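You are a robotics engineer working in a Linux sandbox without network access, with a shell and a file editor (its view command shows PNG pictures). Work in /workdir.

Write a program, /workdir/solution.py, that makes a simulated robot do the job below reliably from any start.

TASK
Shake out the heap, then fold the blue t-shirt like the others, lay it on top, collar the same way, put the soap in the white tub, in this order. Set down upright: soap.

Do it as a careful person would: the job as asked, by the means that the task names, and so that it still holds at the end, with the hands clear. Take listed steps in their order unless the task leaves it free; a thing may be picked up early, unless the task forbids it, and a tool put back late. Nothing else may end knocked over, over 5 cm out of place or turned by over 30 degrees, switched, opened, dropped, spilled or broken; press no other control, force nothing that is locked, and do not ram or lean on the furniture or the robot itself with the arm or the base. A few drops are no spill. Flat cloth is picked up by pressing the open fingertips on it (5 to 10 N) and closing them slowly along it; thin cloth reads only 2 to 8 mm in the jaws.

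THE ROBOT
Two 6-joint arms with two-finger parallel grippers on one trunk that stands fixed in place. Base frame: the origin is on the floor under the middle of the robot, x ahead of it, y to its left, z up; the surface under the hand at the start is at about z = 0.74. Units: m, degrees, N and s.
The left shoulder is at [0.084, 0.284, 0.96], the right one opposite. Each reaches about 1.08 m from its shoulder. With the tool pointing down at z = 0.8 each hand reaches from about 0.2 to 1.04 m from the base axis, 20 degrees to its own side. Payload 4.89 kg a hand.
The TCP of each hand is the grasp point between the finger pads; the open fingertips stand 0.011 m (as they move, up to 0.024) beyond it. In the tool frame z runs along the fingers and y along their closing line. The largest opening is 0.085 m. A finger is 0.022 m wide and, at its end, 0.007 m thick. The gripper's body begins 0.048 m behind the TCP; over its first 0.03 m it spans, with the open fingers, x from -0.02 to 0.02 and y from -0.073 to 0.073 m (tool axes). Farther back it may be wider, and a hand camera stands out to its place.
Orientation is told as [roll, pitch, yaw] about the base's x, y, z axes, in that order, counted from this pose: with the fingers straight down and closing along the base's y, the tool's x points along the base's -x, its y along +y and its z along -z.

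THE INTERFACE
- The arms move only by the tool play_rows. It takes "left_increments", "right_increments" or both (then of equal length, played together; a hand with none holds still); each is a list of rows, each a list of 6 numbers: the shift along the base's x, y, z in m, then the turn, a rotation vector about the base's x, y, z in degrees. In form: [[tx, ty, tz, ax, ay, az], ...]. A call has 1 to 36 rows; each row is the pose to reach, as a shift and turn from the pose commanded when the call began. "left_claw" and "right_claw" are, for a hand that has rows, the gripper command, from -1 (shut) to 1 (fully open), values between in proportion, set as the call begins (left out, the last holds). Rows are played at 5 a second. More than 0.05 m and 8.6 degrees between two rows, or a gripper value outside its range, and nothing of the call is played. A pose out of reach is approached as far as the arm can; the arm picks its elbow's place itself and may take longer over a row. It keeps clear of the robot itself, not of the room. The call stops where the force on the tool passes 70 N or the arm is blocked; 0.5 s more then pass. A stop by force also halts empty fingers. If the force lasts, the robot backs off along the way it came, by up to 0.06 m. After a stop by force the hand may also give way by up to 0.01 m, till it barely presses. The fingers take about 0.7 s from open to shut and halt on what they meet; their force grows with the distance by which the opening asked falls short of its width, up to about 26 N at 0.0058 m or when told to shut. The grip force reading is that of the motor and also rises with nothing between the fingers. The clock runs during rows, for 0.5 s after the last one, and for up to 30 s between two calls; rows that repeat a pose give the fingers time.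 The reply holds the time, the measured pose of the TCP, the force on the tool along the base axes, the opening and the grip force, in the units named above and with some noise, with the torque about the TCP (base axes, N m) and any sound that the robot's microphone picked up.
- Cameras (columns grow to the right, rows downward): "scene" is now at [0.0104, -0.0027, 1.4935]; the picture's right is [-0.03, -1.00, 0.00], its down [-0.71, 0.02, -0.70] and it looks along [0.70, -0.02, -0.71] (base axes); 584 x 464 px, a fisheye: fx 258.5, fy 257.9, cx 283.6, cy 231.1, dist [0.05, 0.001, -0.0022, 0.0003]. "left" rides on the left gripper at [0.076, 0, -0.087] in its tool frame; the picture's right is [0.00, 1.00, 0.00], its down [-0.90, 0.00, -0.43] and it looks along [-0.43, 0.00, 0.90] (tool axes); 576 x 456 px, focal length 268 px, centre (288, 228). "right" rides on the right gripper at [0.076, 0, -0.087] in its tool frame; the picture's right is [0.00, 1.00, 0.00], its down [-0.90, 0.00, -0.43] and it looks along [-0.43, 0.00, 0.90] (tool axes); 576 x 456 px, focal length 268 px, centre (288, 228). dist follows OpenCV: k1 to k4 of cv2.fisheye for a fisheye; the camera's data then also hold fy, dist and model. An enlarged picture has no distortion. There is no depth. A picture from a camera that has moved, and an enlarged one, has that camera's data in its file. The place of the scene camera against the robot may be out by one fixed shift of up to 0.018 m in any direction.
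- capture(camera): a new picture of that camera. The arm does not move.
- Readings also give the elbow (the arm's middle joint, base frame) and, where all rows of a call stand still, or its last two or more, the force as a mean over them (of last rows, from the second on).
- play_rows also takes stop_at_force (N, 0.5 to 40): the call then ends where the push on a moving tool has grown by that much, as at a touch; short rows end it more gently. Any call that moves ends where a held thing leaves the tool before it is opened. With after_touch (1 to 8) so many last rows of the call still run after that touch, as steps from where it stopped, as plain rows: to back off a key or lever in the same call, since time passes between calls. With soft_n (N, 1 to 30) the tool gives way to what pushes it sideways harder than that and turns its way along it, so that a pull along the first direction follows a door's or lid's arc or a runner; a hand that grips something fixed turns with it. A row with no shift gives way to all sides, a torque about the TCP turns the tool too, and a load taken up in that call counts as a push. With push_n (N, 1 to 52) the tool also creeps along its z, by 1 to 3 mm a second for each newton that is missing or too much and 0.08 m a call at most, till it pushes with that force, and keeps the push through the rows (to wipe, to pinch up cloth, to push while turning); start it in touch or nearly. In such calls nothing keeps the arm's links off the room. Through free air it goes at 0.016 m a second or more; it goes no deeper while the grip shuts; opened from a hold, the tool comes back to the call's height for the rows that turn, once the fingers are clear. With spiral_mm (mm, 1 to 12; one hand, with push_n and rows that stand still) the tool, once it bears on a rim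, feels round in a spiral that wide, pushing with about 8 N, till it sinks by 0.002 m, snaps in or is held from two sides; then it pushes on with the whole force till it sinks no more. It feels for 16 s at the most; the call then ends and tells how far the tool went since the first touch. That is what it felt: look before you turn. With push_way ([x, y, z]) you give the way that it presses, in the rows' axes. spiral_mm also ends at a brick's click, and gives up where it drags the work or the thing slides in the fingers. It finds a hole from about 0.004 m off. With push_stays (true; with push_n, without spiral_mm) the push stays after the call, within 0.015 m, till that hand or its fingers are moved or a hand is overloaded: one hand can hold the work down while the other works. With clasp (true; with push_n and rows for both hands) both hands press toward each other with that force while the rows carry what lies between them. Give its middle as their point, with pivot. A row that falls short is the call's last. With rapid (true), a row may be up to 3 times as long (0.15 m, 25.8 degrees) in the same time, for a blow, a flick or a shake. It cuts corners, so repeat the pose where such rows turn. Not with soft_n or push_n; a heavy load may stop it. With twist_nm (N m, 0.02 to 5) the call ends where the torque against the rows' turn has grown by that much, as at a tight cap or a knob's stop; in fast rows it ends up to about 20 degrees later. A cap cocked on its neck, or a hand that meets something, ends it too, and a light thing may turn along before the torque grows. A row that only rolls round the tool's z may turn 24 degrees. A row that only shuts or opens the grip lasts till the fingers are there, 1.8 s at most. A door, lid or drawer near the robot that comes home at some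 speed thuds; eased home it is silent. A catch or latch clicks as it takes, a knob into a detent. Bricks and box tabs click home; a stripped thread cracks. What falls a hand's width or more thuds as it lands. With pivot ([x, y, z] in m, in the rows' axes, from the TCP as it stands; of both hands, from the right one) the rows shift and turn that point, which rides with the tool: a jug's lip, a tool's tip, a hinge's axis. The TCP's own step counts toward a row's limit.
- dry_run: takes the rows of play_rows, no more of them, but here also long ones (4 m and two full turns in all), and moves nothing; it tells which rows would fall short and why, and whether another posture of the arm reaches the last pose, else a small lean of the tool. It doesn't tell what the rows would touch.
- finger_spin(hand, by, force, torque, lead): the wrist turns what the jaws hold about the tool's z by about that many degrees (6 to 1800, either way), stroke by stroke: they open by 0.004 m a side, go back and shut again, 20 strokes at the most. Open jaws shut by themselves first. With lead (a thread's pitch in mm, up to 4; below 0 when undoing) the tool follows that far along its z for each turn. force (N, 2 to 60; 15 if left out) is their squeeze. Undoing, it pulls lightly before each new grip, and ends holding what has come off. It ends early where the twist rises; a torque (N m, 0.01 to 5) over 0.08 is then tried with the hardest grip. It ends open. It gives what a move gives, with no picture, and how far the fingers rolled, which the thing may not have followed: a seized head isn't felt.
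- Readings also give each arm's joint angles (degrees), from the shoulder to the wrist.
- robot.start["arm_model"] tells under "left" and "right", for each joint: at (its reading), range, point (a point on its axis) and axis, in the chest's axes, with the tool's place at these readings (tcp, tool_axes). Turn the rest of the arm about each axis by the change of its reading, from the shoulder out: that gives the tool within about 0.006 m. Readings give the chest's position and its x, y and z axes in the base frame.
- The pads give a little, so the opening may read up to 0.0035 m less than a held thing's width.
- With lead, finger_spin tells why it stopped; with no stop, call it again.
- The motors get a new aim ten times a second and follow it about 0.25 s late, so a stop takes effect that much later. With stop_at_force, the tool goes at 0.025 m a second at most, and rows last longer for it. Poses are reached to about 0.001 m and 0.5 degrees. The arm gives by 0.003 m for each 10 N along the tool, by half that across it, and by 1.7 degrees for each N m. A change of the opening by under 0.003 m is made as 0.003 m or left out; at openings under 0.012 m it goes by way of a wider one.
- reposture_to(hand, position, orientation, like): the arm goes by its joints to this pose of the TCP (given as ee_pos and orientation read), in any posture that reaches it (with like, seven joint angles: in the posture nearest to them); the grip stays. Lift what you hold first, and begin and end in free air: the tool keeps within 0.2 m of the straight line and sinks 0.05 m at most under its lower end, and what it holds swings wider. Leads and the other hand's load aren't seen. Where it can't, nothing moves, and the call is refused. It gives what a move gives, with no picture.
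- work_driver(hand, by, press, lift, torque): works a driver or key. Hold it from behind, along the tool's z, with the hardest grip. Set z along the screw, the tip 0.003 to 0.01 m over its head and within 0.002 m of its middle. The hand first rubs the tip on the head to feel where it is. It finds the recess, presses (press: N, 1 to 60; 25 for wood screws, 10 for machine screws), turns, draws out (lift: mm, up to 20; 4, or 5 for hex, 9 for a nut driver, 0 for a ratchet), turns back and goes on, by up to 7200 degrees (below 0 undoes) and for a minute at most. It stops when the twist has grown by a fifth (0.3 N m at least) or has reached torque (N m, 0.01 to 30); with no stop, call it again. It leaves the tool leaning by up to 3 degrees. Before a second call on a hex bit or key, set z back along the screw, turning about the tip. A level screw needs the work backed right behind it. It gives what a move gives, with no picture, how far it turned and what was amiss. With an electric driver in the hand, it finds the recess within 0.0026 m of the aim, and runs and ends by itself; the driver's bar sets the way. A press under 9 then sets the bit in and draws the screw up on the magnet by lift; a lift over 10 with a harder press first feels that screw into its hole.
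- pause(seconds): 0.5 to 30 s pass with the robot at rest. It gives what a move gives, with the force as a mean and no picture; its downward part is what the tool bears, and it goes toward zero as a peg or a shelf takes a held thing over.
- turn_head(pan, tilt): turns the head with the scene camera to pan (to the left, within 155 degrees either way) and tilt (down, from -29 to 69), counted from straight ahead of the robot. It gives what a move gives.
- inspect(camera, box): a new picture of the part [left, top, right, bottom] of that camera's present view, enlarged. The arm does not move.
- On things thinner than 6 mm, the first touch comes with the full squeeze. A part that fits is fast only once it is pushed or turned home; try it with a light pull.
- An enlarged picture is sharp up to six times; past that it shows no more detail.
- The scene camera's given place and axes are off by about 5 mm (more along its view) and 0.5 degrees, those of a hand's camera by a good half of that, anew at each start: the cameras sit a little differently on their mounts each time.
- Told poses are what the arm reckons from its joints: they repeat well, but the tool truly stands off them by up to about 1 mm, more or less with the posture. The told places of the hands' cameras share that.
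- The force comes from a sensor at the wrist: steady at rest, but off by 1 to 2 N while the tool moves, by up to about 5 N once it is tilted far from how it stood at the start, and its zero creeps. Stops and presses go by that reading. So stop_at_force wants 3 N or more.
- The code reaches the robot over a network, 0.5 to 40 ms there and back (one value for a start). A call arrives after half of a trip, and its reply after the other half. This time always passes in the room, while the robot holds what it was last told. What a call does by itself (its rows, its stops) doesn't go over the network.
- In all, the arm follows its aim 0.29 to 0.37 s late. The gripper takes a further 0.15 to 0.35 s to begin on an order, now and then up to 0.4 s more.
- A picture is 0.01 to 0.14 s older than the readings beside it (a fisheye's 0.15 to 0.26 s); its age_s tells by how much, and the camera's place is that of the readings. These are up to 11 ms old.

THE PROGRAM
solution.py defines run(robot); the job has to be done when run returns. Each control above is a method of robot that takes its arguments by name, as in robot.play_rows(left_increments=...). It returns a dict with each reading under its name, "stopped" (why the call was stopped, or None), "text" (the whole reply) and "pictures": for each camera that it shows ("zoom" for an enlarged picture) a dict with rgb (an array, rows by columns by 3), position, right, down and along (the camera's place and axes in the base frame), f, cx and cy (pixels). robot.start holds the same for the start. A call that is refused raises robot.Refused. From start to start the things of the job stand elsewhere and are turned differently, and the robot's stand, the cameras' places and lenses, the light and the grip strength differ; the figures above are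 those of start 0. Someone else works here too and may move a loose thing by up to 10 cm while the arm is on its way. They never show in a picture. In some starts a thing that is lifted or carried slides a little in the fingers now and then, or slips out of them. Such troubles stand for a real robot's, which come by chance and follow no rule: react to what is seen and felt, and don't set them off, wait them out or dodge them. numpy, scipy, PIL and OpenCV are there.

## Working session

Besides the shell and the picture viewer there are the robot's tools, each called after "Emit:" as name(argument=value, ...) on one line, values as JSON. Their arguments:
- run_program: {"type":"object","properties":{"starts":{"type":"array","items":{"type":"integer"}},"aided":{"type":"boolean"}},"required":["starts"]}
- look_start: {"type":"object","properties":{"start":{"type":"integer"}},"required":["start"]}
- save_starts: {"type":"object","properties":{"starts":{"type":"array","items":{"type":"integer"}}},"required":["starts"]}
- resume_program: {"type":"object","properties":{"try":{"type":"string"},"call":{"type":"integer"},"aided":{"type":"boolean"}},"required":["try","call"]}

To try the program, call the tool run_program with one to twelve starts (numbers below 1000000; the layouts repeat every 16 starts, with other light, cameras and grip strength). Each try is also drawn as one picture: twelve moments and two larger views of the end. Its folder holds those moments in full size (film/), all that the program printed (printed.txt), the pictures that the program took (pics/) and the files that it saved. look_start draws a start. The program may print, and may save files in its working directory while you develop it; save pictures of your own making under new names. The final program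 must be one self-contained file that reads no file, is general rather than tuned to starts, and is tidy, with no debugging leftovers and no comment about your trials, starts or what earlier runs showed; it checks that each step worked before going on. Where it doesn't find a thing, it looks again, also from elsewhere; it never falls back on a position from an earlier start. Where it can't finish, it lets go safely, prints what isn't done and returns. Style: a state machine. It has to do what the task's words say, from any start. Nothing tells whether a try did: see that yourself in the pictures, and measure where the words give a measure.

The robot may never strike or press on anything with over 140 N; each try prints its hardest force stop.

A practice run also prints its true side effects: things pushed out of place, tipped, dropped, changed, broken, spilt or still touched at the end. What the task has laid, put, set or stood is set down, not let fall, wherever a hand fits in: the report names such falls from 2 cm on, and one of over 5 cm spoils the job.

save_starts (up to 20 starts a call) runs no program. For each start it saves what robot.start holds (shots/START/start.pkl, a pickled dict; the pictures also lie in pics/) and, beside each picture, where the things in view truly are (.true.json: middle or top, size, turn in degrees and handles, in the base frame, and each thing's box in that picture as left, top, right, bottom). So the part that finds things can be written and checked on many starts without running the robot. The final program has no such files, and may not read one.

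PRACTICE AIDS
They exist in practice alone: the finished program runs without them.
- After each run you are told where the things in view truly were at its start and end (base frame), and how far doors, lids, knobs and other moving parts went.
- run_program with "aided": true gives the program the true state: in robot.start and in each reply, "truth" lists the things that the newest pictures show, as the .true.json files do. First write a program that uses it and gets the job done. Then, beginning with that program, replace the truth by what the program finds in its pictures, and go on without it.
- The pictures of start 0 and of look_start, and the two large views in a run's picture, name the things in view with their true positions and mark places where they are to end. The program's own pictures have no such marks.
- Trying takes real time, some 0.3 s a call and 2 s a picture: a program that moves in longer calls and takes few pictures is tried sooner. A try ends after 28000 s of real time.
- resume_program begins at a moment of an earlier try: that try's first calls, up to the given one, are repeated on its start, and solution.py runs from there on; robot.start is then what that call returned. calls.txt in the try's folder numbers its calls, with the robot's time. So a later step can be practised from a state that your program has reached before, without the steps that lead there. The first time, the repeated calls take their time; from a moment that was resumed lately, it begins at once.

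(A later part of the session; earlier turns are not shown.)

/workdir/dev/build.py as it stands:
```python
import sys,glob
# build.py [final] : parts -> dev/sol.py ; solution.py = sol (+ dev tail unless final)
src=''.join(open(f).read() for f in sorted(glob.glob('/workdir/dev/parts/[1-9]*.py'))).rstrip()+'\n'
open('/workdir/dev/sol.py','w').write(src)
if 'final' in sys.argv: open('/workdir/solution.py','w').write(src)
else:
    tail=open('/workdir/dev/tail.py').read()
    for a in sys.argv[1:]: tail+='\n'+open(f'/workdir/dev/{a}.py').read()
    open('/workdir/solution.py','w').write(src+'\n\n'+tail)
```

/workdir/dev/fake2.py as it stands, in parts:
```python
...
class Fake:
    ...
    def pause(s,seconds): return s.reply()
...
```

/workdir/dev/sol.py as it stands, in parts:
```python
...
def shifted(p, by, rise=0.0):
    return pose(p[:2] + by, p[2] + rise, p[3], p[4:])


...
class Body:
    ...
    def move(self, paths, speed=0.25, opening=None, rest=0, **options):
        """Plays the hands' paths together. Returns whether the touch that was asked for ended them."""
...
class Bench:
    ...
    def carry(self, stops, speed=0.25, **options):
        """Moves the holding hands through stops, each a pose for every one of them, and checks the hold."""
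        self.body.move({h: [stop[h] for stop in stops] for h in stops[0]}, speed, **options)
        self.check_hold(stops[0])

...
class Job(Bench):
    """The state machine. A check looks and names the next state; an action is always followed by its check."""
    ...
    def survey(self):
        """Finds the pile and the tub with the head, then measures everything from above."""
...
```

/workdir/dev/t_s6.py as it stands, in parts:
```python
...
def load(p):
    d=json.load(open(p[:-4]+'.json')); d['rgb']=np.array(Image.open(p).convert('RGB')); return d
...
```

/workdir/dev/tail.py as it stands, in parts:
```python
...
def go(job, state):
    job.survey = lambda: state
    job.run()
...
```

```bash
cd /workdir; head -c 1800 runs/041_start304/calls.txt; echo; echo; cat runs/041_start304/printed.txt | head; cat runs/041_start304/log.txt | head -60; awk 'length>120' dev/sol.py | wc -l; awk 'length>125' dev/sol.py | wc -l
```

```text
1 2.4 s play_rows
2 3.4 s turn_head
3 3.5 s capture
4 5.8 s play_rows
5 5.8 s capture
6 6.0 s inspect
7 7.9 s play_rows
8 7.9 s capture
9 10.2 s play_rows
10 10.3 s capture
11 12.4 s play_rows
12 12.4 s capture
13 13.6 s play_rows
14 16.4 s play_rows
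15 18.1 s play_rows
16 21.5 s play_rows
17 26.4 s play_rows
18 30.8 s play_rows
19 32.6 s play_rows
20 33.9 s play_rows
21 35.5 s play_rows
22 39.2 s play_rows
23 39.2 s capture
24 40.9 s play_rows
25 40.9 s capture
26 43.3 s play_rows


STATE survey  t0 real 0 call 0
  #1 t2 l(0.480 0.700 0.400|-90 0 -0) F-0,-0,-0 o85.3 r(0.480 -0.700 0.400|90 -0 -0) F0,-0,0 o85.3
  #4 t6 l(0.610 0.488 0.460|-90 0 -0) F0,-0,-1 o85.3 r(0.584 -0.226 0.420|90 0 0) F0,-0,0 o85.3
STATE check_soap  t6 real 9 call 6
  #7 t8 l(0.480 0.700 0.401|-90 -0 -0) F-0,0,0 o85.3 r(0.584 -0.226 0.420|90 0 0) F-0,-0,0 o85.3
  #9 t10 l(0.710 0.462 0.280|-90 -0 -0) F-0,0,0 o85.3 r(0.480 -0.701 0.400|90 -0 0) F-0,-0,1 o85.3
STATE move_soap  t10 real 17 call 10
  #11 t12 l(0.766 0.483 0.118|-59 0 0) F-0,0,0 o70.5 r(0.480 -0.699 0.400|90 -0 -0) F0,0,0 o70.5
  #13 t14 l(0.766 0.484 0.073|-59 0 -0) F0,-0,0 o70.5
  #14 t16 l(0.767 0.483 0.017|-59 0 -0) F-0,0,0 o70.5
  #15 t18 l(0.767 0.483 0.018|-59 0 -0) F-1,0,0 o29.9
  #16 t22 l(0.815 0.150 0.036|-59 0 -0) F-0,1,-2 o29.9
  #17 t26 l(0.558 -0.249 0.128|-59 0 -0) F0,0,-2 o29.9
  #18 t31 l(0.559 -0.248 0.036|-59 0 -0) F-0,0,-1 o29.9
  #19 t33 l(0.559 -0.248 0.018|-59 0 -0) F-0,0,-1 o29.9 stopped in row 7 (left hand): the force on the tool changed by as much as was asked; the commanded pose now lies on the row's line, as far along as the tool got
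  #20 t34 l(0.559 -0.248 0.018|-59 0 -0) F-0,0,0 o55.1
  #21 t36 l(0.558 -0.248 0.118|-59 1 -0) F-0,-0,-0 o55.1
STATE check_soap  t36 real 64 call 21
  #22 t39 l(0.479 0.700 0.399|-90 0 0) F-0,0,-0 o85.3 r(0.558 -0.227 0.420|90 0 -0) F0,0,0 o85.3
  #24 t41 l(0.481 0.700 0.400|-90 -0 -0) F-0,0,0 o85.3 r(0.499 -0.229 0.280|90 -0 0) F0,0,0 o85.3
  #26 t43 l(0.480 0.700 0.400|-90 -0 -0) F0,0,-0 o85.3 r(0.480 -0.700 0.400|90 0 0) F0,0,1 o85.3
END real 75
22
13
```

View /workdir/runs/041_start304/film.png

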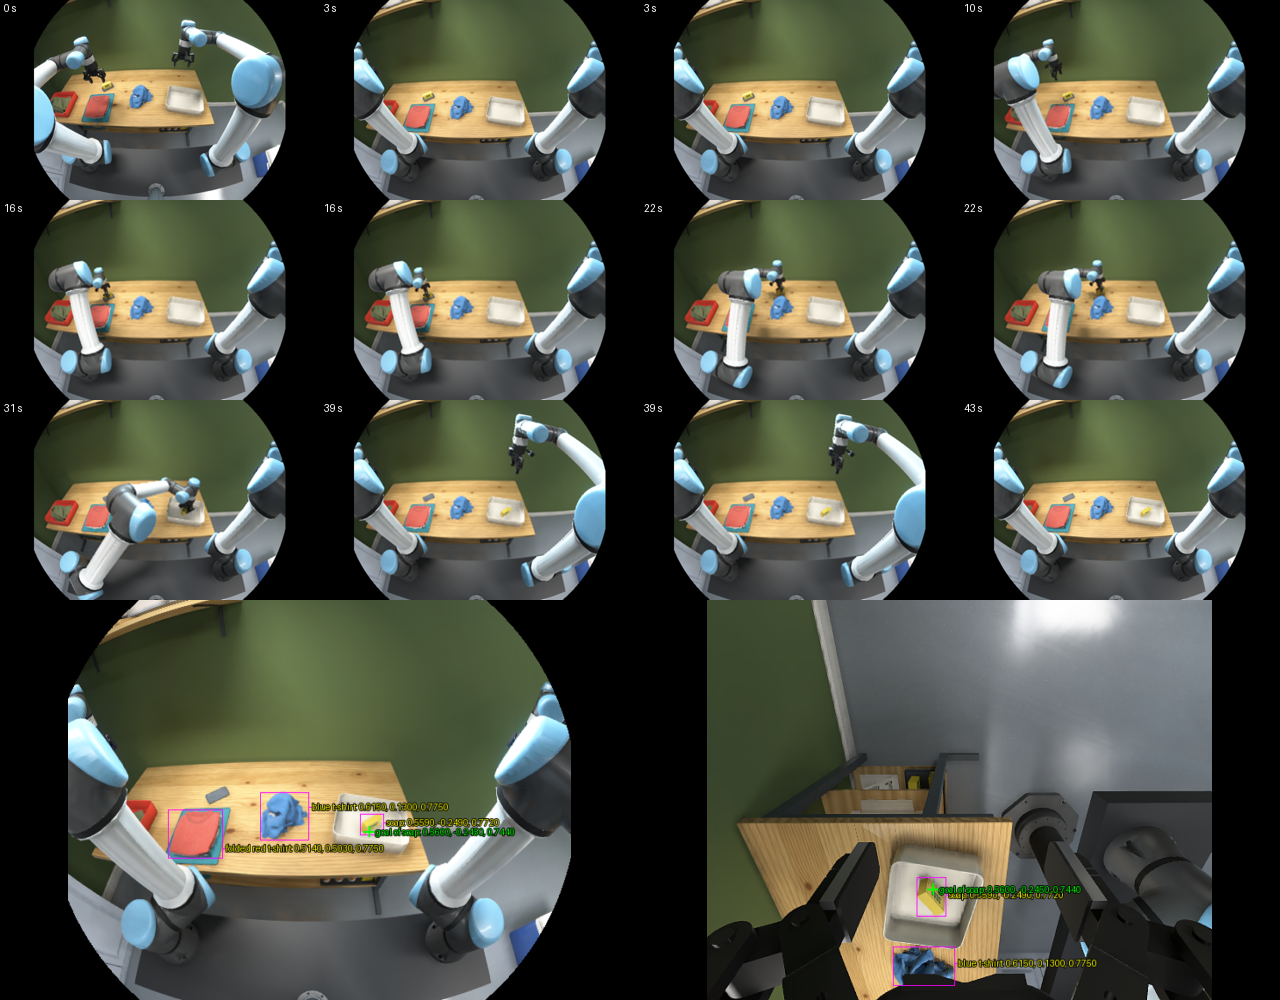

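```bash
cd /workdir/dev; cat > x12.py <<'E'
def main(robot):
    job = Job(robot); job.MOST_ACTIONS = 5; job.MOST_TROUBLES = 3
    job.survey(); job.steps_done = 3
    def carry_soap(hand, held):
        near = shifted(held, (-0.25, 0.0))
        job.carry([{hand: shifted(p, 0, 0.018)} for p in (held, held)], [0.08, 0.15])
        job.carry([{hand: shifted(p, 0, 0.11)} for p in (held, near, shifted(near, (0, -0.3)), near, held)], 0.15)
        job.body.move({hand: [shifted(held, 0, 0.018)]}, 0.1, stop_at_force=4)
    job.carry_soap = carry_soap
    go(job, job.check_soap)
E
python3 build.py x12
```

```text
(no output)
```

Emit:
run_program(starts=[320,321,322,323,324,325,326,327,328,329,330,331])

```text
start 320: the program ran to its end; ended at 175 s after 87 calls; force stops 0; side effects: none; picture: runs/042_start320/film.png
truly, at the start (base frame, m): blue t-shirt middle [0.615, 0.13, 0.775], its own corners (two of the hem, then the upper outer ends) [[0.534, 0.135, 0.742], [0.61, 0.153, 0.741], [0.632, 0.032, 0.741], [0.554, 0.203, 0.743]], the middle of its top edge [0.706, 0.077, 0.741], 17% lying open; soap middle [0.763, 0.48, 0.772], turned 121.0 degrees; wash tub top [0.56, -0.245, 0.744], turned -102.0 degrees; folded red t-shirt middle [0.514, 0.503, 0.775], turned -87.0 degrees; folded white t-shirt middle [0.523, 0.508, 0.754], turned -88.0 degrees; t-shirt tray middle [0.518, 0.504, 0.746], turned -87.0 degrees; white tub middle [0.56, -0.245, 0.777], turned -102.0 degrees; small dish middle [0.763, 0.48, 0.745], turned 126.0 degrees
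truly, at the end (base frame, m): blue t-shirt middle [0.615, 0.13, 0.775], its own corners (two of the hem, then the upper outer ends) [[0.534, 0.135, 0.742], [0.61, 0.153, 0.741], [0.632, 0.032, 0.741], [0.554, 0.203, 0.743]], the middle of its top edge [0.706, 0.077, 0.741], 17% lying open; soap middle [0.761, 0.48, 0.772], turned 121.0 degrees; wash tub top [0.56, -0.245, 0.744], turned -102.0 degrees; folded red t-shirt middle [0.514, 0.503, 0.775], turned -87.0 degrees

start 321: the program ran to its end; ended at 181 s after 87 calls; force stops 0; side effects: none; picture: runs/042_start321/film.png
truly, at the start (base frame, m): blue t-shirt middle [0.597, 0.06, 0.775], its own corners (two of the hem, then the upper outer ends) [[0.678, 0.055, 0.742], [0.602, 0.037, 0.741], [0.58, 0.158, 0.741], [0.658, -0.013, 0.743]], the middle of its top edge [0.506, 0.113, 0.741], 17% lying open; soap middle [0.771, 0.432, 0.772], turned 93.0 degrees; wash tub top [0.531, -0.328, 0.744], turned -110.0 degrees; white tub middle [0.531, -0.328, 0.777], turned -110.0 degrees; folded red t-shirt middle [0.542, 0.426, 0.775], turned -85.0 degrees; folded white t-shirt middle [0.552, 0.432, 0.754], turned -87.0 degrees; t-shirt tray middle [0.546, 0.427, 0.746], turned -86.0 degrees; small dish middle [0.771, 0.432, 0.745], turned 98.0 degrees
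truly, at the end (base frame, m): blue t-shirt middle [0.597, 0.06, 0.775], its own corners (two of the hem, then the upper outer ends) [[0.678, 0.055, 0.742], [0.602, 0.037, 0.741], [0.58, 0.158, 0.741], [0.658, -0.013, 0.743]], the middle of its top edge [0.506, 0.113, 0.741], 17% lying open; soap middle [0.767, 0.432, 0.772], turned 94.0 degrees; wash tub top [0.531, -0.328, 0.744], turned -110.0 degrees; green shorts middle [0.527, 0.917, 0.777], its own corners (two of the hem, then the upper outer ends) [[0.475, 0.926, 0.745], [0.48, 0.809, 0.745], [0.588, 0.794, 0.747], [0.615, 0.944, 0.747]], the middle of its top edge [0.543, 0.839, 0.745], 18% lying open

start 322: the program ran to its end; ended at 178 s after 87 calls; force stops 0; side effects: none; picture: runs/042_start322/film.png
truly, at the start (base frame, m): blue t-shirt middle [0.697, 0.01, 0.775], its own corners (two of the hem, then the upper outer ends) [[0.778, 0.006, 0.742], [0.702, -0.013, 0.741], [0.68, 0.108, 0.741], [0.758, -0.063, 0.743]], the middle of its top edge [0.606, 0.063, 0.741], 17% lying open; soap middle [0.881, 0.311, 0.772], turned -59.0 degrees; wash tub top [0.641, -0.374, 0.744], turned -101.0 degrees; folded red t-shirt middle [0.632, 0.371, 0.775], turned -84.0 degrees; white tub middle [0.641, -0.374, 0.777], turned -101.0 degrees; folded white t-shirt middle [0.642, 0.378, 0.754], turned -86.0 degrees; t-shirt tray middle [0.636, 0.372, 0.746], turned -85.0 degrees; small dish middle [0.881, 0.311, 0.745], turned -54.0 degrees
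truly, at the end (base frame, m): blue t-shirt middle [0.697, 0.009, 0.775], its own corners (two of the hem, then the upper outer ends) [[0.778, 0.006, 0.742], [0.702, -0.013, 0.741], [0.68, 0.108, 0.741], [0.758, -0.063, 0.743]], the middle of its top edge [0.606, 0.063, 0.741], 17% lying open; soap middle [0.876, 0.308, 0.772], turned -60.0 degrees; wash tub top [0.641, -0.374, 0.744], turned -101.0 degrees; green shorts middle [0.626, 0.868, 0.777], its own corners (two of the hem, then the upper outer ends) [[0.574, 0.877, 0.745], [0.579, 0.759, 0.745], [0.688, 0.745, 0.747], [0.714, 0.894, 0.747]], the middle of its top edge [0.643, 0.79, 0.745], 18% lying open

start 323: the program ran to its end; ended at 182 s after 87 calls; force stops 0; side effects: none; picture: runs/042_start323/film.png
truly, at the start (base frame, m): blue t-shirt middle [0.747, 0.11, 0.775], its own corners (two of the hem, then the upper outer ends) [[0.828, 0.105, 0.742], [0.752, 0.087, 0.741], [0.73, 0.208, 0.741], [0.808, 0.037, 0.743]], the middle of its top edge [0.656, 0.163, 0.741], 17% lying open; soap middle [0.932, 0.432, 0.772], turned 0.0 degrees; wash tub top [0.748, -0.309, 0.744], turned -84.0 degrees; folded red t-shirt middle [0.682, 0.527, 0.775], turned -91.0 degrees; folded white t-shirt middle [0.689, 0.528, 0.754], turned -93.0 degrees; t-shirt tray middle [0.686, 0.528, 0.746], turned -92.0 degrees; white tub middle [0.748, -0.309, 0.777], turned -84.0 degrees
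truly, at the end (base frame, m): blue t-shirt middle [0.747, 0.11, 0.775], its own corners (two of the hem, then the upper outer ends) [[0.828, 0.105, 0.742], [0.752, 0.087, 0.741], [0.73, 0.208, 0.741], [0.808, 0.037, 0.743]], the middle of its top edge [0.656, 0.163, 0.741], 17% lying open; soap middle [0.933, 0.431, 0.772], turned -2.0 degrees; wash tub top [0.748, -0.309, 0.744], turned -84.0 degrees

start 324: the program ran to its end; ended at 192 s after 87 calls; force stops 0; side effects: none; picture: runs/042_start324/film.png
truly, at the start (base frame, m): blue t-shirt middle [0.747, 0.01, 0.775], its own corners (two of the hem, then the upper outer ends) [[0.828, 0.005, 0.742], [0.752, -0.013, 0.741], [0.73, 0.108, 0.741], [0.808, -0.063, 0.743]], the middle of its top edge [0.656, 0.063, 0.741], 17% lying open; soap middle [0.943, 0.281, 0.772], turned 53.0 degrees; wash tub top [0.706, -0.36, 0.744], turned -68.0 degrees; white tub middle [0.706, -0.36, 0.777], turned -68.0 degrees; folded red t-shirt middle [0.677, 0.43, 0.775], turned -83.0 degrees; folded white t-shirt middle [0.687, 0.438, 0.754], turned -85.0 degrees; t-shirt tray middle [0.681, 0.431, 0.746], turned -84.0 degrees; small dish middle [0.943, 0.281, 0.745], turned 58.0 degrees
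truly, at the end (base frame, m): blue t-shirt middle [0.747, 0.009, 0.775], its own corners (two of the hem, then the upper outer ends) [[0.828, 0.005, 0.742], [0.752, -0.013, 0.741], [0.73, 0.108, 0.741], [0.808, -0.063, 0.743]], the middle of its top edge [0.656, 0.063, 0.741], 17% lying open; soap middle [0.949, 0.277, 0.772], turned 52.0 degrees; wash tub top [0.706, -0.36, 0.744], turned -68.0 degrees

start 325: the program ran to its end; ended at 186 s after 87 calls; force stops 0; side effects: none; picture: runs/042_start325/film.png
truly, at the start (base frame, m): blue t-shirt middle [0.715, -0.02, 0.775], its own corners (two of the hem, then the upper outer ends) [[0.634, -0.015, 0.742], [0.71, 0.003, 0.741], [0.732, -0.118, 0.741], [0.654, 0.053, 0.743]], the middle of its top edge [0.806, -0.073, 0.741], 17% lying open; soap middle [0.887, 0.316, 0.772], turned 84.0 degrees; wash tub top [0.636, -0.45, 0.744], turned -80.0 degrees; white tub middle [0.636, -0.45, 0.777], turned -80.0 degrees; folded red t-shirt middle [0.628, 0.388, 0.775], turned -80.0 degrees; green shorts middle [0.627, 0.817, 0.777], its own corners (two of the hem, then the upper outer ends) [[0.575, 0.826, 0.745], [0.58, 0.709, 0.745], [0.688, 0.694, 0.747], [0.715, 0.844, 0.747]], the middle of its top edge [0.643, 0.739, 0.745], 18% lying open; red tub middle [0.626, 0.808, 0.777], turned -90.0 degrees; folded white t-shirt middle [0.638, 0.398, 0.754], turned -82.0 degrees; t-shirt tray middle [0.632, 0.389, 0.746], turned -81.0 degrees
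truly, at the end (base frame, m): blue t-shirt middle [0.715, -0.02, 0.775], its own corners (two of the hem, then the upper outer ends) [[0.634, -0.015, 0.742], [0.71, 0.003, 0.741], [0.732, -0.118, 0.741], [0.654, 0.053, 0.743]], the middle of its top edge [0.806, -0.073, 0.741], 17% lying open; soap middle [0.894, 0.316, 0.772], turned 84.0 degrees; wash tub top [0.636, -0.45, 0.744], turned -80.0 degrees; green shorts middle [0.627, 0.817, 0.777], its own corners (two of the hem, then the upper outer ends) [[0.575, 0.826, 0.745], [0.58, 0.709, 0.745], [0.688, 0.694, 0.747], [0.715, 0.844, 0.747]], the middle of its top edge [0.643, 0.739, 0.745], 18% lying open; red tub middle [0.626, 0.808, 0.777], turned -90.0 degrees

start 326: the program ran to its end; ended at 184 s after 96 calls; force stops 0; side effects: none; picture: runs/042_start326/film.png
truly, at the start (base frame, m): blue t-shirt middle [0.647, 0.11, 0.775], its own corners (two of the hem, then the upper outer ends) [[0.728, 0.105, 0.742], [0.652, 0.087, 0.741], [0.63, 0.208, 0.741], [0.708, 0.037, 0.743]], the middle of its top edge [0.556, 0.163, 0.741], 17% lying open; soap middle [0.813, 0.352, 0.772], turned 90.0 degrees; wash tub top [0.571, -0.243, 0.744], turned -73.0 degrees; white tub middle [0.571, -0.243, 0.777], turned -73.0 degrees; folded red t-shirt middle [0.576, 0.508, 0.775], turned -83.0 degrees; folded white t-shirt middle [0.586, 0.516, 0.754], turned -85.0 degrees; t-shirt tray middle [0.58, 0.509, 0.746], turned -84.0 degrees; small dish middle [0.813, 0.352, 0.745], turned 95.0 degrees
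truly, at the end (base frame, m): blue t-shirt middle [0.647, 0.11, 0.775], its own corners (two of the hem, then the upper outer ends) [[0.728, 0.105, 0.742], [0.652, 0.087, 0.741], [0.63, 0.208, 0.741], [0.708, 0.037, 0.743]], the middle of its top edge [0.556, 0.163, 0.741], 17% lying open; soap middle [0.811, 0.352, 0.772], turned 93.0 degrees; wash tub top [0.571, -0.243, 0.744], turned -73.0 degrees; folded red t-shirt middle [0.576, 0.508, 0.775], turned -83.0 degrees

start 327: the program ran to its end; ended at 179 s after 87 calls; force stops 0; side effects: none; picture: runs/042_start327/film.png
truly, at the start (base frame, m): blue t-shirt middle [0.615, 0.18, 0.775], its own corners (two of the hem, then the upper outer ends) [[0.534, 0.185, 0.742], [0.61, 0.203, 0.741], [0.632, 0.082, 0.741], [0.554, 0.253, 0.743]], the middle of its top edge [0.706, 0.127, 0.741], 17% lying open; soap middle [0.783, 0.413, 0.772], turned 127.0 degrees; wash tub top [0.576, -0.235, 0.744], turned -109.0 degrees; folded red t-shirt middle [0.523, 0.544, 0.775], turned -87.0 degrees; folded white t-shirt middle [0.532, 0.549, 0.754], turned -88.0 degrees; t-shirt tray middle [0.527, 0.545, 0.746], turned -88.0 degrees; white tub middle [0.576, -0.235, 0.777], turned -109.0 degrees; small dish middle [0.783, 0.413, 0.745], turned 132.0 degrees
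truly, at the end (base frame, m): blue t-shirt middle [0.615, 0.18, 0.775], its own corners (two of the hem, then the upper outer ends) [[0.534, 0.185, 0.742], [0.61, 0.203, 0.741], [0.632, 0.082, 0.741], [0.554, 0.253, 0.743]], the middle of its top edge [0.706, 0.127, 0.741], 17% lying open; soap middle [0.794, 0.419, 0.772], turned 125.0 degrees; wash tub top [0.576, -0.235, 0.744], turned -109.0 degrees; folded red t-shirt middle [0.523, 0.544, 0.775], turned -87.0 degrees; folded white t-shirt middle [0.532, 0.549, 0.754], turned -88.0 degrees

start 328: the program ran to its end; ended at 158 s after 84 calls; force stops 0; side effects: laundry soap was dropped, not set down; soap was let fall 8 cm into its place; picture: runs/042_start328/film.png
truly, at the start (base frame, m): blue t-shirt middle [0.597, 0.01, 0.775], its own corners (two of the hem, then the upper outer ends) [[0.678, 0.005, 0.742], [0.602, -0.013, 0.741], [0.58, 0.108, 0.741], [0.658, -0.063, 0.743]], the middle of its top edge [0.506, 0.063, 0.741], 17% lying open; soap middle [0.788, 0.378, 0.772], turned 100.0 degrees; wash tub top [0.539, -0.346, 0.744], turned -88.0 degrees; folded red t-shirt middle [0.528, 0.426, 0.775], turned -97.0 degrees; white tub middle [0.539, -0.346, 0.777], turned -88.0 degrees; folded white t-shirt middle [0.534, 0.421, 0.754], turned -98.0 degrees; t-shirt tray middle [0.532, 0.426, 0.746], turned -98.0 degrees
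truly, at the end (base frame, m): blue t-shirt middle [0.597, 0.01, 0.775], its own corners (two of the hem, then the upper outer ends) [[0.678, 0.005, 0.742], [0.602, -0.013, 0.741], [0.58, 0.108, 0.741], [0.658, -0.063, 0.743]], the middle of its top edge [0.506, 0.063, 0.741], 17% lying open; soap middle [0.707, 0.365, 0.768], turned 91.0 degrees; wash tub top [0.539, -0.346, 0.744], turned -88.0 degrees; green shorts middle [0.527, 0.867, 0.777], its own corners (two of the hem, then the upper outer ends) [[0.475, 0.876, 0.745], [0.48, 0.759, 0.745], [0.588, 0.744, 0.747], [0.615, 0.894, 0.747]], the middle of its top edge [0.543, 0.789, 0.745], 18% lying open; red tub middle [0.526, 0.858, 0.777], turned -90.0 degrees

start 329: the program ran to its end; ended at 188 s after 89 calls; force stops 0; side effects: none; picture: runs/042_start329/film.png
truly, at the start (base frame, m): blue t-shirt middle [0.697, 0.06, 0.775], its own corners (two of the hem, then the upper outer ends) [[0.778, 0.055, 0.742], [0.702, 0.037, 0.741], [0.68, 0.158, 0.741], [0.758, -0.013, 0.743]], the middle of its top edge [0.606, 0.113, 0.741], 17% lying open; soap middle [0.881, 0.373, 0.772], turned -109.0 degrees; wash tub top [0.604, -0.302, 0.744], turned -81.0 degrees; white tub middle [0.604, -0.302, 0.777], turned -81.0 degrees; folded red t-shirt middle [0.628, 0.426, 0.775], turned -93.0 degrees; folded white t-shirt middle [0.634, 0.425, 0.754], turned -94.0 degrees; t-shirt tray middle [0.632, 0.426, 0.746], turned -94.0 degrees
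truly, at the end (base frame, m): blue t-shirt middle [0.697, 0.06, 0.775], its own corners (two of the hem, then the upper outer ends) [[0.778, 0.055, 0.742], [0.702, 0.037, 0.741], [0.68, 0.158, 0.741], [0.758, -0.013, 0.743]], the middle of its top edge [0.606, 0.113, 0.741], 17% lying open; soap middle [0.894, 0.369, 0.772], turned -109.0 degrees; wash tub top [0.604, -0.302, 0.744], turned -81.0 degrees

start 330: the program ran to its end; ended at 177 s after 87 calls; force stops 0; side effects: none; picture: runs/042_start330/film.png
truly, at the start (base frame, m): blue t-shirt middle [0.665, 0.13, 0.775], its own corners (two of the hem, then the upper outer ends) [[0.584, 0.135, 0.742], [0.66, 0.153, 0.741], [0.682, 0.032, 0.741], [0.604, 0.203, 0.743]], the middle of its top edge [0.756, 0.077, 0.741], 17% lying open; soap middle [0.817, 0.35, 0.772], turned -65.0 degrees; wash tub top [0.58, -0.301, 0.744], turned -97.0 degrees; white tub middle [0.58, -0.301, 0.777], turned -97.0 degrees; small dish middle [0.817, 0.35, 0.745], turned -60.0 degrees; folded red t-shirt middle [0.573, 0.512, 0.775], turned -87.0 degrees; folded white t-shirt middle [0.583, 0.516, 0.754], turned -88.0 degrees; t-shirt tray middle [0.577, 0.513, 0.746], turned -87.0 degrees
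truly, at the end (base frame, m): blue t-shirt middle [0.665, 0.13, 0.775], its own corners (two of the hem, then the upper outer ends) [[0.584, 0.135, 0.742], [0.66, 0.153, 0.741], [0.682, 0.032, 0.741], [0.604, 0.203, 0.743]], the middle of its top edge [0.756, 0.077, 0.741], 17% lying open; soap middle [0.818, 0.351, 0.772], turned -64.0 degrees; wash tub top [0.58, -0.301, 0.744], turned -97.0 degrees; folded red t-shirt middle [0.573, 0.512, 0.775], turned -87.0 degrees

start 331: the program ran to its end; ended at 177 s after 87 calls; force stops 0; side effects: none; picture: runs/042_start331/film.png
truly, at the start (base frame, m): blue t-shirt middle [0.615, 0.18, 0.775], its own corners (two of the hem, then the upper outer ends) [[0.534, 0.185, 0.742], [0.61, 0.203, 0.741], [0.632, 0.082, 0.741], [0.554, 0.253, 0.743]], the middle of its top edge [0.706, 0.127, 0.741], 17% lying open; soap middle [0.781, 0.559, 0.772], turned 149.0 degrees; wash tub top [0.541, -0.208, 0.744], turned -74.0 degrees; folded red t-shirt middle [0.535, 0.6, 0.775], turned -91.0 degrees; folded white t-shirt middle [0.542, 0.601, 0.754], turned -93.0 degrees; t-shirt tray middle [0.54, 0.601, 0.746], turned -92.0 degrees; white tub middle [0.541, -0.208, 0.777], turned -74.0 degrees; green shorts middle [0.527, 1.017, 0.777], its own corners (two of the hem, then the upper outer ends) [[0.475, 1.026, 0.745], [0.48, 0.909, 0.745], [0.588, 0.894, 0.747], [0.615, 1.044, 0.747]], the middle of its top edge [0.543, 0.939, 0.745], 18% lying open; red tub middle [0.526, 1.008, 0.777], turned -90.0 degrees
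truly, at the end (base frame, m): blue t-shirt middle [0.615, 0.18, 0.775], its own corners (two of the hem, then the upper outer ends) [[0.534, 0.185, 0.742], [0.61, 0.203, 0.741], [0.632, 0.082, 0.741], [0.554, 0.253, 0.743]], the middle of its top edge [0.706, 0.127, 0.741], 17% lying open; soap middle [0.783, 0.565, 0.772], turned 152.0 degrees; wash tub top [0.541, -0.208, 0.744], turned -74.0 degrees; folded red t-shirt middle [0.535, 0.6, 0.775], turned -91.0 degrees; folded white t-shirt middle [0.542, 0.601, 0.754], turned -93.0 degrees; t-shirt tray middle [0.54, 0.601, 0.746], turned -92.0 degrees
```

```bash
cd /workdir; for s in 320 321 322 323 324 325 326 327 328 329 330 331; do echo "== $s: $(grep -c 'STATE move_soap' runs/042_start$s/log.txt) $(grep -E '^(move|check)_soap' runs/042_start$s/log.txt | tr '\n' ';') touch: $(grep 'stopped in' runs/042_start$s/log.txt | sed -E 's/.*l\([^ ]+ [^ ]+ ([0-9.]+)\|.*/\1/' | tr '\n' ' ')"; done; cat runs/042_start328/log.txt | cut -c1-260 | head -70
```

```text
== 320: 5  touch: 0.017 0.018 0.018 0.017 0.018 
== 321: 5  touch: 0.018 0.017 0.018 0.017 0.017 
== 322: 5  touch: 0.018 0.018 0.017 0.017 0.018 
== 323: 5  touch: 0.017 0.025 0.024 0.018 0.021 
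== 324: 5  touch: 0.018 0.018 0.018 0.018 0.018 
== 325: 5  touch: 0.024 0.036 0.036 0.022 0.018 0.023 
== 326: 5  touch: 0.021 0.020 0.017 0.028 0.022 
== 327: 5  touch: 0.018 0.018 0.018 0.018 0.018 
== 328: 5 move_soap: a move ended early: stopped in row 9 (left hand): the held thing left the tool; the commanded pose is now the measured one; touch: 0.018 0.018 0.019 0.127 move_soap: a move ended early: stopped in row 9 (left hand): the held thing left the tool; the commanded pose is now the measured one 0.028 
== 329: 5  touch: 0.031 0.030 0.018 0.032 0.017 
== 330: 5  touch: 0.018 0.022 0.024 0.018 0.027 
== 331: 5  touch: 0.024 0.024 0.017 0.026 0.024 
STATE survey  t0 real 0 call 0
  #1 t2 l(0.480 0.700 0.400|-90 0 -0) F-0,1,0 o85.2 r(0.480 -0.700 0.400|90 -0 -0) F0,0,-0 o85.2
  #4 t6 l(0.616 0.414 0.460|-90 -0 -0) F-1,1,-0 o85.2 r(0.549 -0.326 0.420|90 0 0) F0,-0,-0 o85.2
STATE check_soap  t6 real 13 call 6
  #7 t8 l(0.480 0.700 0.399|-90 -0 -0) F-1,1,0 o85.2 r(0.549 -0.327 0.420|90 0 0) F0,-0,0 o85.2
  #9 t10 l(0.731 0.353 0.280|-90 0 0) F-0,1,-0 o85.2 r(0.479 -0.701 0.401|90 -0 -0) F0,-0,0 o85.2
STATE move_soap  t10 real 23 call 10
  #11 t12 l(0.789 0.376 0.118|-81 -0 0) F0,1,0 o70.5 r(0.481 -0.700 0.400|90 0 0) F-0,0,-0 o69.9
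  #13 t13 l(0.787 0.374 0.073|-81 0 0) F-0,1,1 o70.5
  #14 t16 l(0.787 0.374 0.018|-80 -0 0) F-0,1,0 o70.5
  #15 t17 l(0.787 0.374 0.018|-80 -0 0) F-0,1,0 o30.0
  #16 t18 l(0.787 0.374 0.036|-80 -0 0) F0,1,-1 o30.0
  #17 t26 l(0.565 0.374 0.127|-80 -0 0) F-1,1,-2 o30.0
  #18 t28 l(0.788 0.374 0.128|-80 -0 0) F-0,1,-2 o30.0
  #19 t33 l(0.787 0.374 0.036|-80 -0 0) F-0,1,-1 o30.0
  #20 t35 l(0.788 0.374 0.018|-80 -0 0) F-0,1,1 o30.0 stopped in row 7 (left hand): the force on the tool changed by as much as was asked; the commanded pose now lies on the row's line, as far along as the tool got
  #21 t36 l(0.788 0.374 0.018|-80 -0 0) F-0,2,1 o55.2
  #22 t38 l(0.787 0.374 0.117|-80 -0 0) F-0,1,-0 o55.2
STATE check_soap  t38 real 87 call 22
  #23 t40 l(0.480 0.700 0.401|-90 0 -0) F-0,1,1 o85.2 r(0.535 -0.328 0.420|90 -0 0) F0,-0,0 o85.2
  #25 t43 l(0.728 0.354 0.279|-90 -0 -0) F-0,1,-1 o85.2 r(0.480 -0.701 0.399|90 0 -0) F1,-0,0 o85.2
STATE move_soap  t43 real 97 call 26
  #27 t45 l(0.787 0.375 0.118|-80 -0 0) F-0,0,-0 o70.5 r(0.480 -0.699 0.400|90 0 -0) F-0,0,0 o69.9
  #29 t46 l(0.787 0.372 0.072|-80 -0 0) F-0,2,1 o70.5
  #30 t49 l(0.787 0.373 0.018|-81 -0 -0) F-0,0,1 o70.5
  #31 t50 l(0.787 0.372 0.018|-80 -0 -0) F-0,0,1 o30.0
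  #32 t51 l(0.786 0.372 0.036|-80 -0 -0) F-0,0,-2 o30.0
  #33 t59 l(0.565 0.373 0.128|-80 -0 -0) F-0,0,-1 o30.0
  #34 t62 l(0.787 0.373 0.128|-80 -0 -0) F-1,1,-1 o30.0
  #35 t66 l(0.787 0.373 0.036|-80 -0 -0) F-0,1,-2 o30.0
  #36 t68 l(0.788 0.372 0.018|-80 -0 -0) F0,2,0 o30.0 stopped in row 7 (left hand): the force on the tool changed by as much as was asked; the commanded pose now lies on the row's line, as far along as the tool got
  #37 t69 l(0.788 0.372 0.018|-80 -0 -0) F0,2,0 o55.2
  #38 t70 l(0.787 0.372 0.117|-80 -0 -0) F-1,1,-1 o55.2
STATE check_soap  t70 real 162 call 38
  #39 t73 l(0.479 0.700 0.401|-90 0 -0) F-1,2,-0 o85.2 r(0.535 -0.329 0.420|90 -0 -0) F-0,-0,-0 o85.2
  #41 t75 l(0.729 0.352 0.279|-90 0 -0) F0,1,-0 o85.2 r(0.480 -0.701 0.400|90 -0 -0) F-0,-0,-0 o85.2
STATE move_soap  t75 real 171 call 42
  #43 t78 l(0.787 0.375 0.118|-81 0 -0) F-1,1,0 o70.5 r(0.481 -0.700 0.399|90 -0 -0) F0,-0,0 o69.9
  #45 t79 l(0.787 0.373 0.072|-81 -0 -0) F-0,1,1 o70.5
  #46 t82 l(0.787 0.373 0.018|-81 -0 -0) F-0,2,1 o70.5
  #47 t83 l(0.787 0.373 0.019|-81 -0 0) F0,2,2 o30.0
  #48 t84 l(0.786 0.373 0.036|-81 -0 0) F-0,1,-2 o30.0
  #49 t92 l(0.565 0.373 0.128|-81 0 0) F-1,0,-2 o30.0
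  #50 t94 l(0.787 0.373 0.128|-81 0 0) F-0,1,-1 o30.0
  #51 t99 l(0.787 0.374 0.037|-81 0 0) F-1,0,-1 o30.0
  #52 t100 l(0.788 0.373 0.019|-81 0 0) F-0,1,1 o30.0 stopped in row 7 (left hand): the force on the tool changed by as much as was asked; the commanded pose now lies on the row's line, as far along as the tool got
  #53 t102 l(0.788 0.373 0.019|-81 0 0) F-0,1,-0 o55.2
  #54 t103 l(0.787 0.373 0.118|-81 0 0) F-1,1,0 o55.2
STATE check_soap  t103 real 233 call 54
  #55 t106 l(0.480 0.700 0.400|-90 -0 -0) F-0,1,-0 o85.2 r(0.536 -0.329 0.420|90 -0 -0) F-0,0,0 o85.2
  #57 t108 l(0.727 0.353 0.281|-90 -0 -0) F-1,1,0 o85.2 r(0.480 -0.701 0.401|90 -0 -0) F-0,-0,0 o85.2
STATE move_soap  t108 real 243 call 58
  #59 t110 l(0.788 0.375 0.117|-82 0 -0) F-1,1,-0 o70.5 r(0.481 -0.700 0.399|90 0 0) F-0,0,0 o69.9
  #61 t111 l(0.787 0.374 0.073|-81 0 -0) F-1,1,0 o70.5
  #62 t114 l(0.786 0.373 0.018|-82 0 0) F-0,1,-0 o70.5
  #63 t116 l(0.786 0.373 0.018|-82 0 0) F-0,1,-0 o30.0
  #64 t118 l(0.786 0.373 0.036|-82 0 0) F-1,0,-2 o30.0
  #65 t120 l(0.653 0.373 0.127|-82 0 0) F-1,2,-0 o0.0 stopped in row 9 (left hand): the held thing left the tool; the commanded pose is now the measured one
  #66 t121 l(0.653 0.374 0.127|-82 0 0) F-0,1,1 o24.9
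  #67 t123 l(0.653 0.373 0.227|-82 0 0) F-1,1,-1 o24.9
move_soap: a move ended early: stopped in row 9 (left hand): the held thing left the tool; the commanded pose is now the measured one
STATE check_soap  t123 real 271 call 67
  #68 t126 l(0.480 0.700 0.401|-90 -0 -0) F-0,1,-0 o85.2 r(0.535 -0.328 0.420|90 0 0) F0,0,0 o85.2
  #70 t128 l(0.593 0.353 0.280|-90 0 0) F-0,2,-0 o85.2 r(0.480 -0.700 0.400|90 0 0) F-0,-0,0 o85.2
STATE move_soap  t128 real 279 call 71
  #72 t130 l(0.707 0.363 0.118|-89 0 0) F-0,1,0 o70.5 r(0.480 -0.700 0.400|90 0 0) F0,0,-0 o69.9
  #74 t131 l(0.705 0.364 0.073|-89 0 0) F-0,1,0 o70.5
  #75 t134 l(0.707 0.364 0.017|-89 0 -0) F-2,1,0 o70.5
  #76 t135 l(0.707 0.364 0.017|-89 0 -0) F-1,1,1 o30.0
  #77 t136 l(0.706 0.364 0.035|-89 0 -0) F-1,1,-1 o30.0
```

```bash
cd /workdir/dev; tail -n +70 ../runs/042_start328/log.txt | cut -c1-200; cat x9.py; cat > x13.py <<'E'
def main(robot):
    if 'left_ee_pos' not in robot.start: robot.start.update(robot.pause(seconds=0.5))
    if 'arm_model' not in robot.start: robot.start['arm_model'] = pickle.load(open('/workdir/shots/0/start.pkl', 'rb'))['arm_model']
    job = Job(robot); job.MOST_ACTIONS = 4; job.MOST_TROUBLES = 3
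    job.survey(); job.steps_done = 3
    spot = job.spot
    job.spot = lambda depth, aside=0.0: spot(0.42, aside)
    go(job, job.check_soap)
E
python3 build.py x13
```

```text
  #77 t136 l(0.706 0.364 0.035|-89 0 -0) F-1,1,-1 o30.0
  #78 t144 l(0.484 0.364 0.127|-89 -0 -0) F-1,1,-3 o30.0
  #79 t146 l(0.707 0.363 0.128|-89 -0 -0) F-0,1,-2 o30.0
  #80 t151 l(0.707 0.364 0.035|-89 0 -0) F-0,0,-1 o30.0
  #81 t152 l(0.707 0.364 0.028|-89 0 -0) F-0,1,-1 o30.0 stopped in row 4 (left hand): the force on the tool changed by as much as was asked; the commanded pose now lies on the row's line, as far along
  #82 t153 l(0.707 0.364 0.028|-89 0 -0) F-0,1,-1 o55.2
  #83 t155 l(0.706 0.364 0.128|-89 0 -0) F0,0,-0 o55.2
  #84 t158 l(0.479 0.699 0.400|-90 -0 -0) F-1,1,-0 o85.2 r(0.480 -0.700 0.400|90 0 0) F0,0,0 o85.2
Not done: put the soap in the tub
END real 331
def main(robot):
    job = restore(robot, {60: '/workdir/runs/035_start60/v02_fold_half.pkl', 220: '/workdir/runs/036_start220/v12_fold_half.pkl'}[startno()])
    job.history = ['hem', 'fold_side', 'fold_side', 'fold_half']; job.MOST_ACTIONS = 7
    job.check_soap = job.retrieve = None
    DEV['watch'] = ('stack',)
    go(job, job.check_packet)
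```

Emit:
resume_program(try="042_start328", call=67)

```text
start 328: the program ran to its end; ended at 165 s after 26 calls; force stops 0; side effects: none; picture: runs/043_start328/film.png
truly, at the start (base frame, m): blue t-shirt middle [0.597, 0.01, 0.775], its own corners (two of the hem, then the upper outer ends) [[0.678, 0.005, 0.742], [0.602, -0.013, 0.741], [0.58, 0.108, 0.741], [0.658, -0.063, 0.743]], the middle of its top edge [0.506, 0.063, 0.741], 17% lying open; soap middle [0.788, 0.378, 0.772], turned 100.0 degrees; wash tub top [0.539, -0.346, 0.744], turned -88.0 degrees; folded red t-shirt middle [0.528, 0.426, 0.775], turned -97.0 degrees; white tub middle [0.539, -0.346, 0.777], turned -88.0 degrees; folded white t-shirt middle [0.534, 0.421, 0.754], turned -98.0 degrees; t-shirt tray middle [0.532, 0.426, 0.746], turned -98.0 degrees
truly, at the end (base frame, m): blue t-shirt middle [0.597, 0.01, 0.775], its own corners (two of the hem, then the upper outer ends) [[0.678, 0.005, 0.742], [0.602, -0.013, 0.741], [0.58, 0.108, 0.741], [0.658, -0.063, 0.743]], the middle of its top edge [0.506, 0.063, 0.741], 17% lying open; soap middle [0.536, -0.347, 0.772], turned 91.0 degrees; wash tub top [0.539, -0.346, 0.744], turned -88.0 degrees; green shorts middle [0.527, 0.867, 0.777], its own corners (two of the hem, then the upper outer ends) [[0.475, 0.876, 0.745], [0.48, 0.759, 0.745], [0.588, 0.744, 0.747], [0.615, 0.894, 0.747]], the middle of its top edge [0.543, 0.789, 0.745], 18% lying open; red tub middle [0.526, 0.858, 0.777], turned -90.0 degrees
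```

```bash
cd /workdir/dev; grep -n '.\{121,\}' parts/*.py | cut -c1-200; python3 -m pyflakes sol.py 2>&1 | head; python3 - <<'E'
import re,ast
src=open('sol.py').read(); t=ast.parse(src)
names=[n.name for n in ast.walk(t) if isinstance(n,(ast.FunctionDef,ast.ClassDef))]+[x.id for n in t.body if isinstance(n,ast.Assign) for y in n.targets for x in ast.walk(y) if isinstance(x,ast.Name)]
print([n for n in names if len(re.findall(r'\b'+n+r'\b',src))<2])
print([n.name for n in ast.walk(t) if isinstance(n,(ast.FunctionDef,ast.ClassDef)) and not ast.get_docstring(n) and n.end_lineno-n.lineno>5])
E
```

```text
parts/20_body.py:57:                 (outer + 0.04 * turn[:, 2], tcp, 0.035), (tcp + turn @ (0, -0.06, 0.08), tcp + turn @ (0, 0.06, 0.08), 0.015),
parts/50_work.py:74:        body.move({h: [stop[h] for stop in stops] for h in goals}, [0.4] + [0.6] * len(order) + [0.4, 0.2][:1 + bool(then)],
parts/50_work.py:104:            plans += [(sum(cost for cost, _ in pick), {h: p for h, (_, p) in zip(grips, pick)}) for pick in product(*found)]
parts/50_work.py:118:        """Presses the open fingertips on the cloth and shuts them along it; a hand that stays empty tries farther in."""
parts/50_work.py:158:        self.travel({h: raised(path[0], 0.06) for h, path in paths.items()}, opening, then={h: path[0] for h, path in paths.items()})
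parts/50_work.py:178:        self.travel({"left": self.overlook("left", self.pile.centre + [0.03, 0.0], 0.46), "right": self.parked("right")})
parts/60_job.py:126:            yield "hem", self.edge_grips(hem.corners + 0.003 * hem.frame.up + 0.01 * np.outer((-1, 1), hem.frame.left), False)
parts/60_job.py:134:            yield "side", [grips for pair in pairs if length(pair[0] - pair[1]) > 0.2 for grips in self.corner_grips(*pair)]
parts/60_job.py:140:        pair = (tip, shirt.partner(tip)) if self.in_a_row("draw", "retrieve") else [shirt.end(unit([-1, y])) for y in (0.8, -0.8)]
parts/60_job.py:148:        return [{h: Grip(place, unit(right - left), -turn) for h, place in zip(HANDS, (left, right))}] if abs(turn) < 125 else []
parts/60_job.py:158:        return [{h: self.corner_grip(corner, OUTWARD_YAW[h] / 2 - 0.6 * turn_to_level(*pair)) for h, corner in zip(HANDS, pair)}
parts/60_job.py:185:        far, end = (self.spot(min(0.56, x - self.edge), SIDE[hand] * aside) for x, aside in ((1.04, 0.03), (0.97, 0.08)))
parts/60_job.py:214:        self.carry([stop(front, 0.58), stop(front, 0.25), stop(0.1, 0.11), stop(0.3, 0.09), stop(end - 0.04, 0.05, free=free),
parts/70_fold.py:55:            in_bend, least, height, end, lean = (0.022, 0.03, 0.03, 0.018, hem_lean) if h == hand else (0.052, 0.07, 0.07, 0.024, 40)
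parts/70_fold.py:62:            plan = self.plan_pinch({h: grip(h, depth) for h in ends}, opening=0.032, onward=partial(way, hem_lean=hem_lean))
parts/70_fold.py:92:            grips[h] = Grip(frame.place(frame.reach(outline, out)[0] + 0.02, out), frame.up, OUTWARD_YAW[h], scoop=4, slew=15)
parts/70_fold.py:94:        drawn = -frame.up * min(frame.origin[0] - self.edge + 0.19, *(p[0] - body.arms[h].nearest(p[1]) for h, p in held.items()))
parts/70_fold.py:131:        grips = {h: Grip(frame.place(ahead, sides[h] - SIDE[h] * 0.02), -SIDE[h] * frame.left, 90 - 90 * SIDE[h], scoop=10, slew=0)
parts/70_fold.py:148:        lay = [(hang + 0.03, hang + 0.035), (hang + 0.02, hang - 0.02), (0.09, 0.09), (0.03, 0.04), (0.008, 0.027), (-0.002, 0.015)]
parts/70_fold.py:170:        askew = np.abs((self.packet.box.corners() - self.pile.corners()) @ self.pile.axes.T).max() > 0.019 * self.slack()
parts/80_soap.py:44:        options = [(cost + 5 * (h == "left"), h, p) for h in HANDS for cost, p in self.pinch_poses(h, grip, 0.07, self.obstacles()[:-2])]
parts/80_soap.py:67:        """The hand's pose, turned least, with the soap upright at the first of these places that it reaches; or None."""
python3.13: No module named pyflakes
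[]
['Packet', 'Grip', '__init__', 'call', 'pose', '__init__', 'find_tub', '__init__', '__init__', 'run', 'check_packet', 'check_stack', 'find_soap', 'find_tub', 'check_soap', 'misfit']
```

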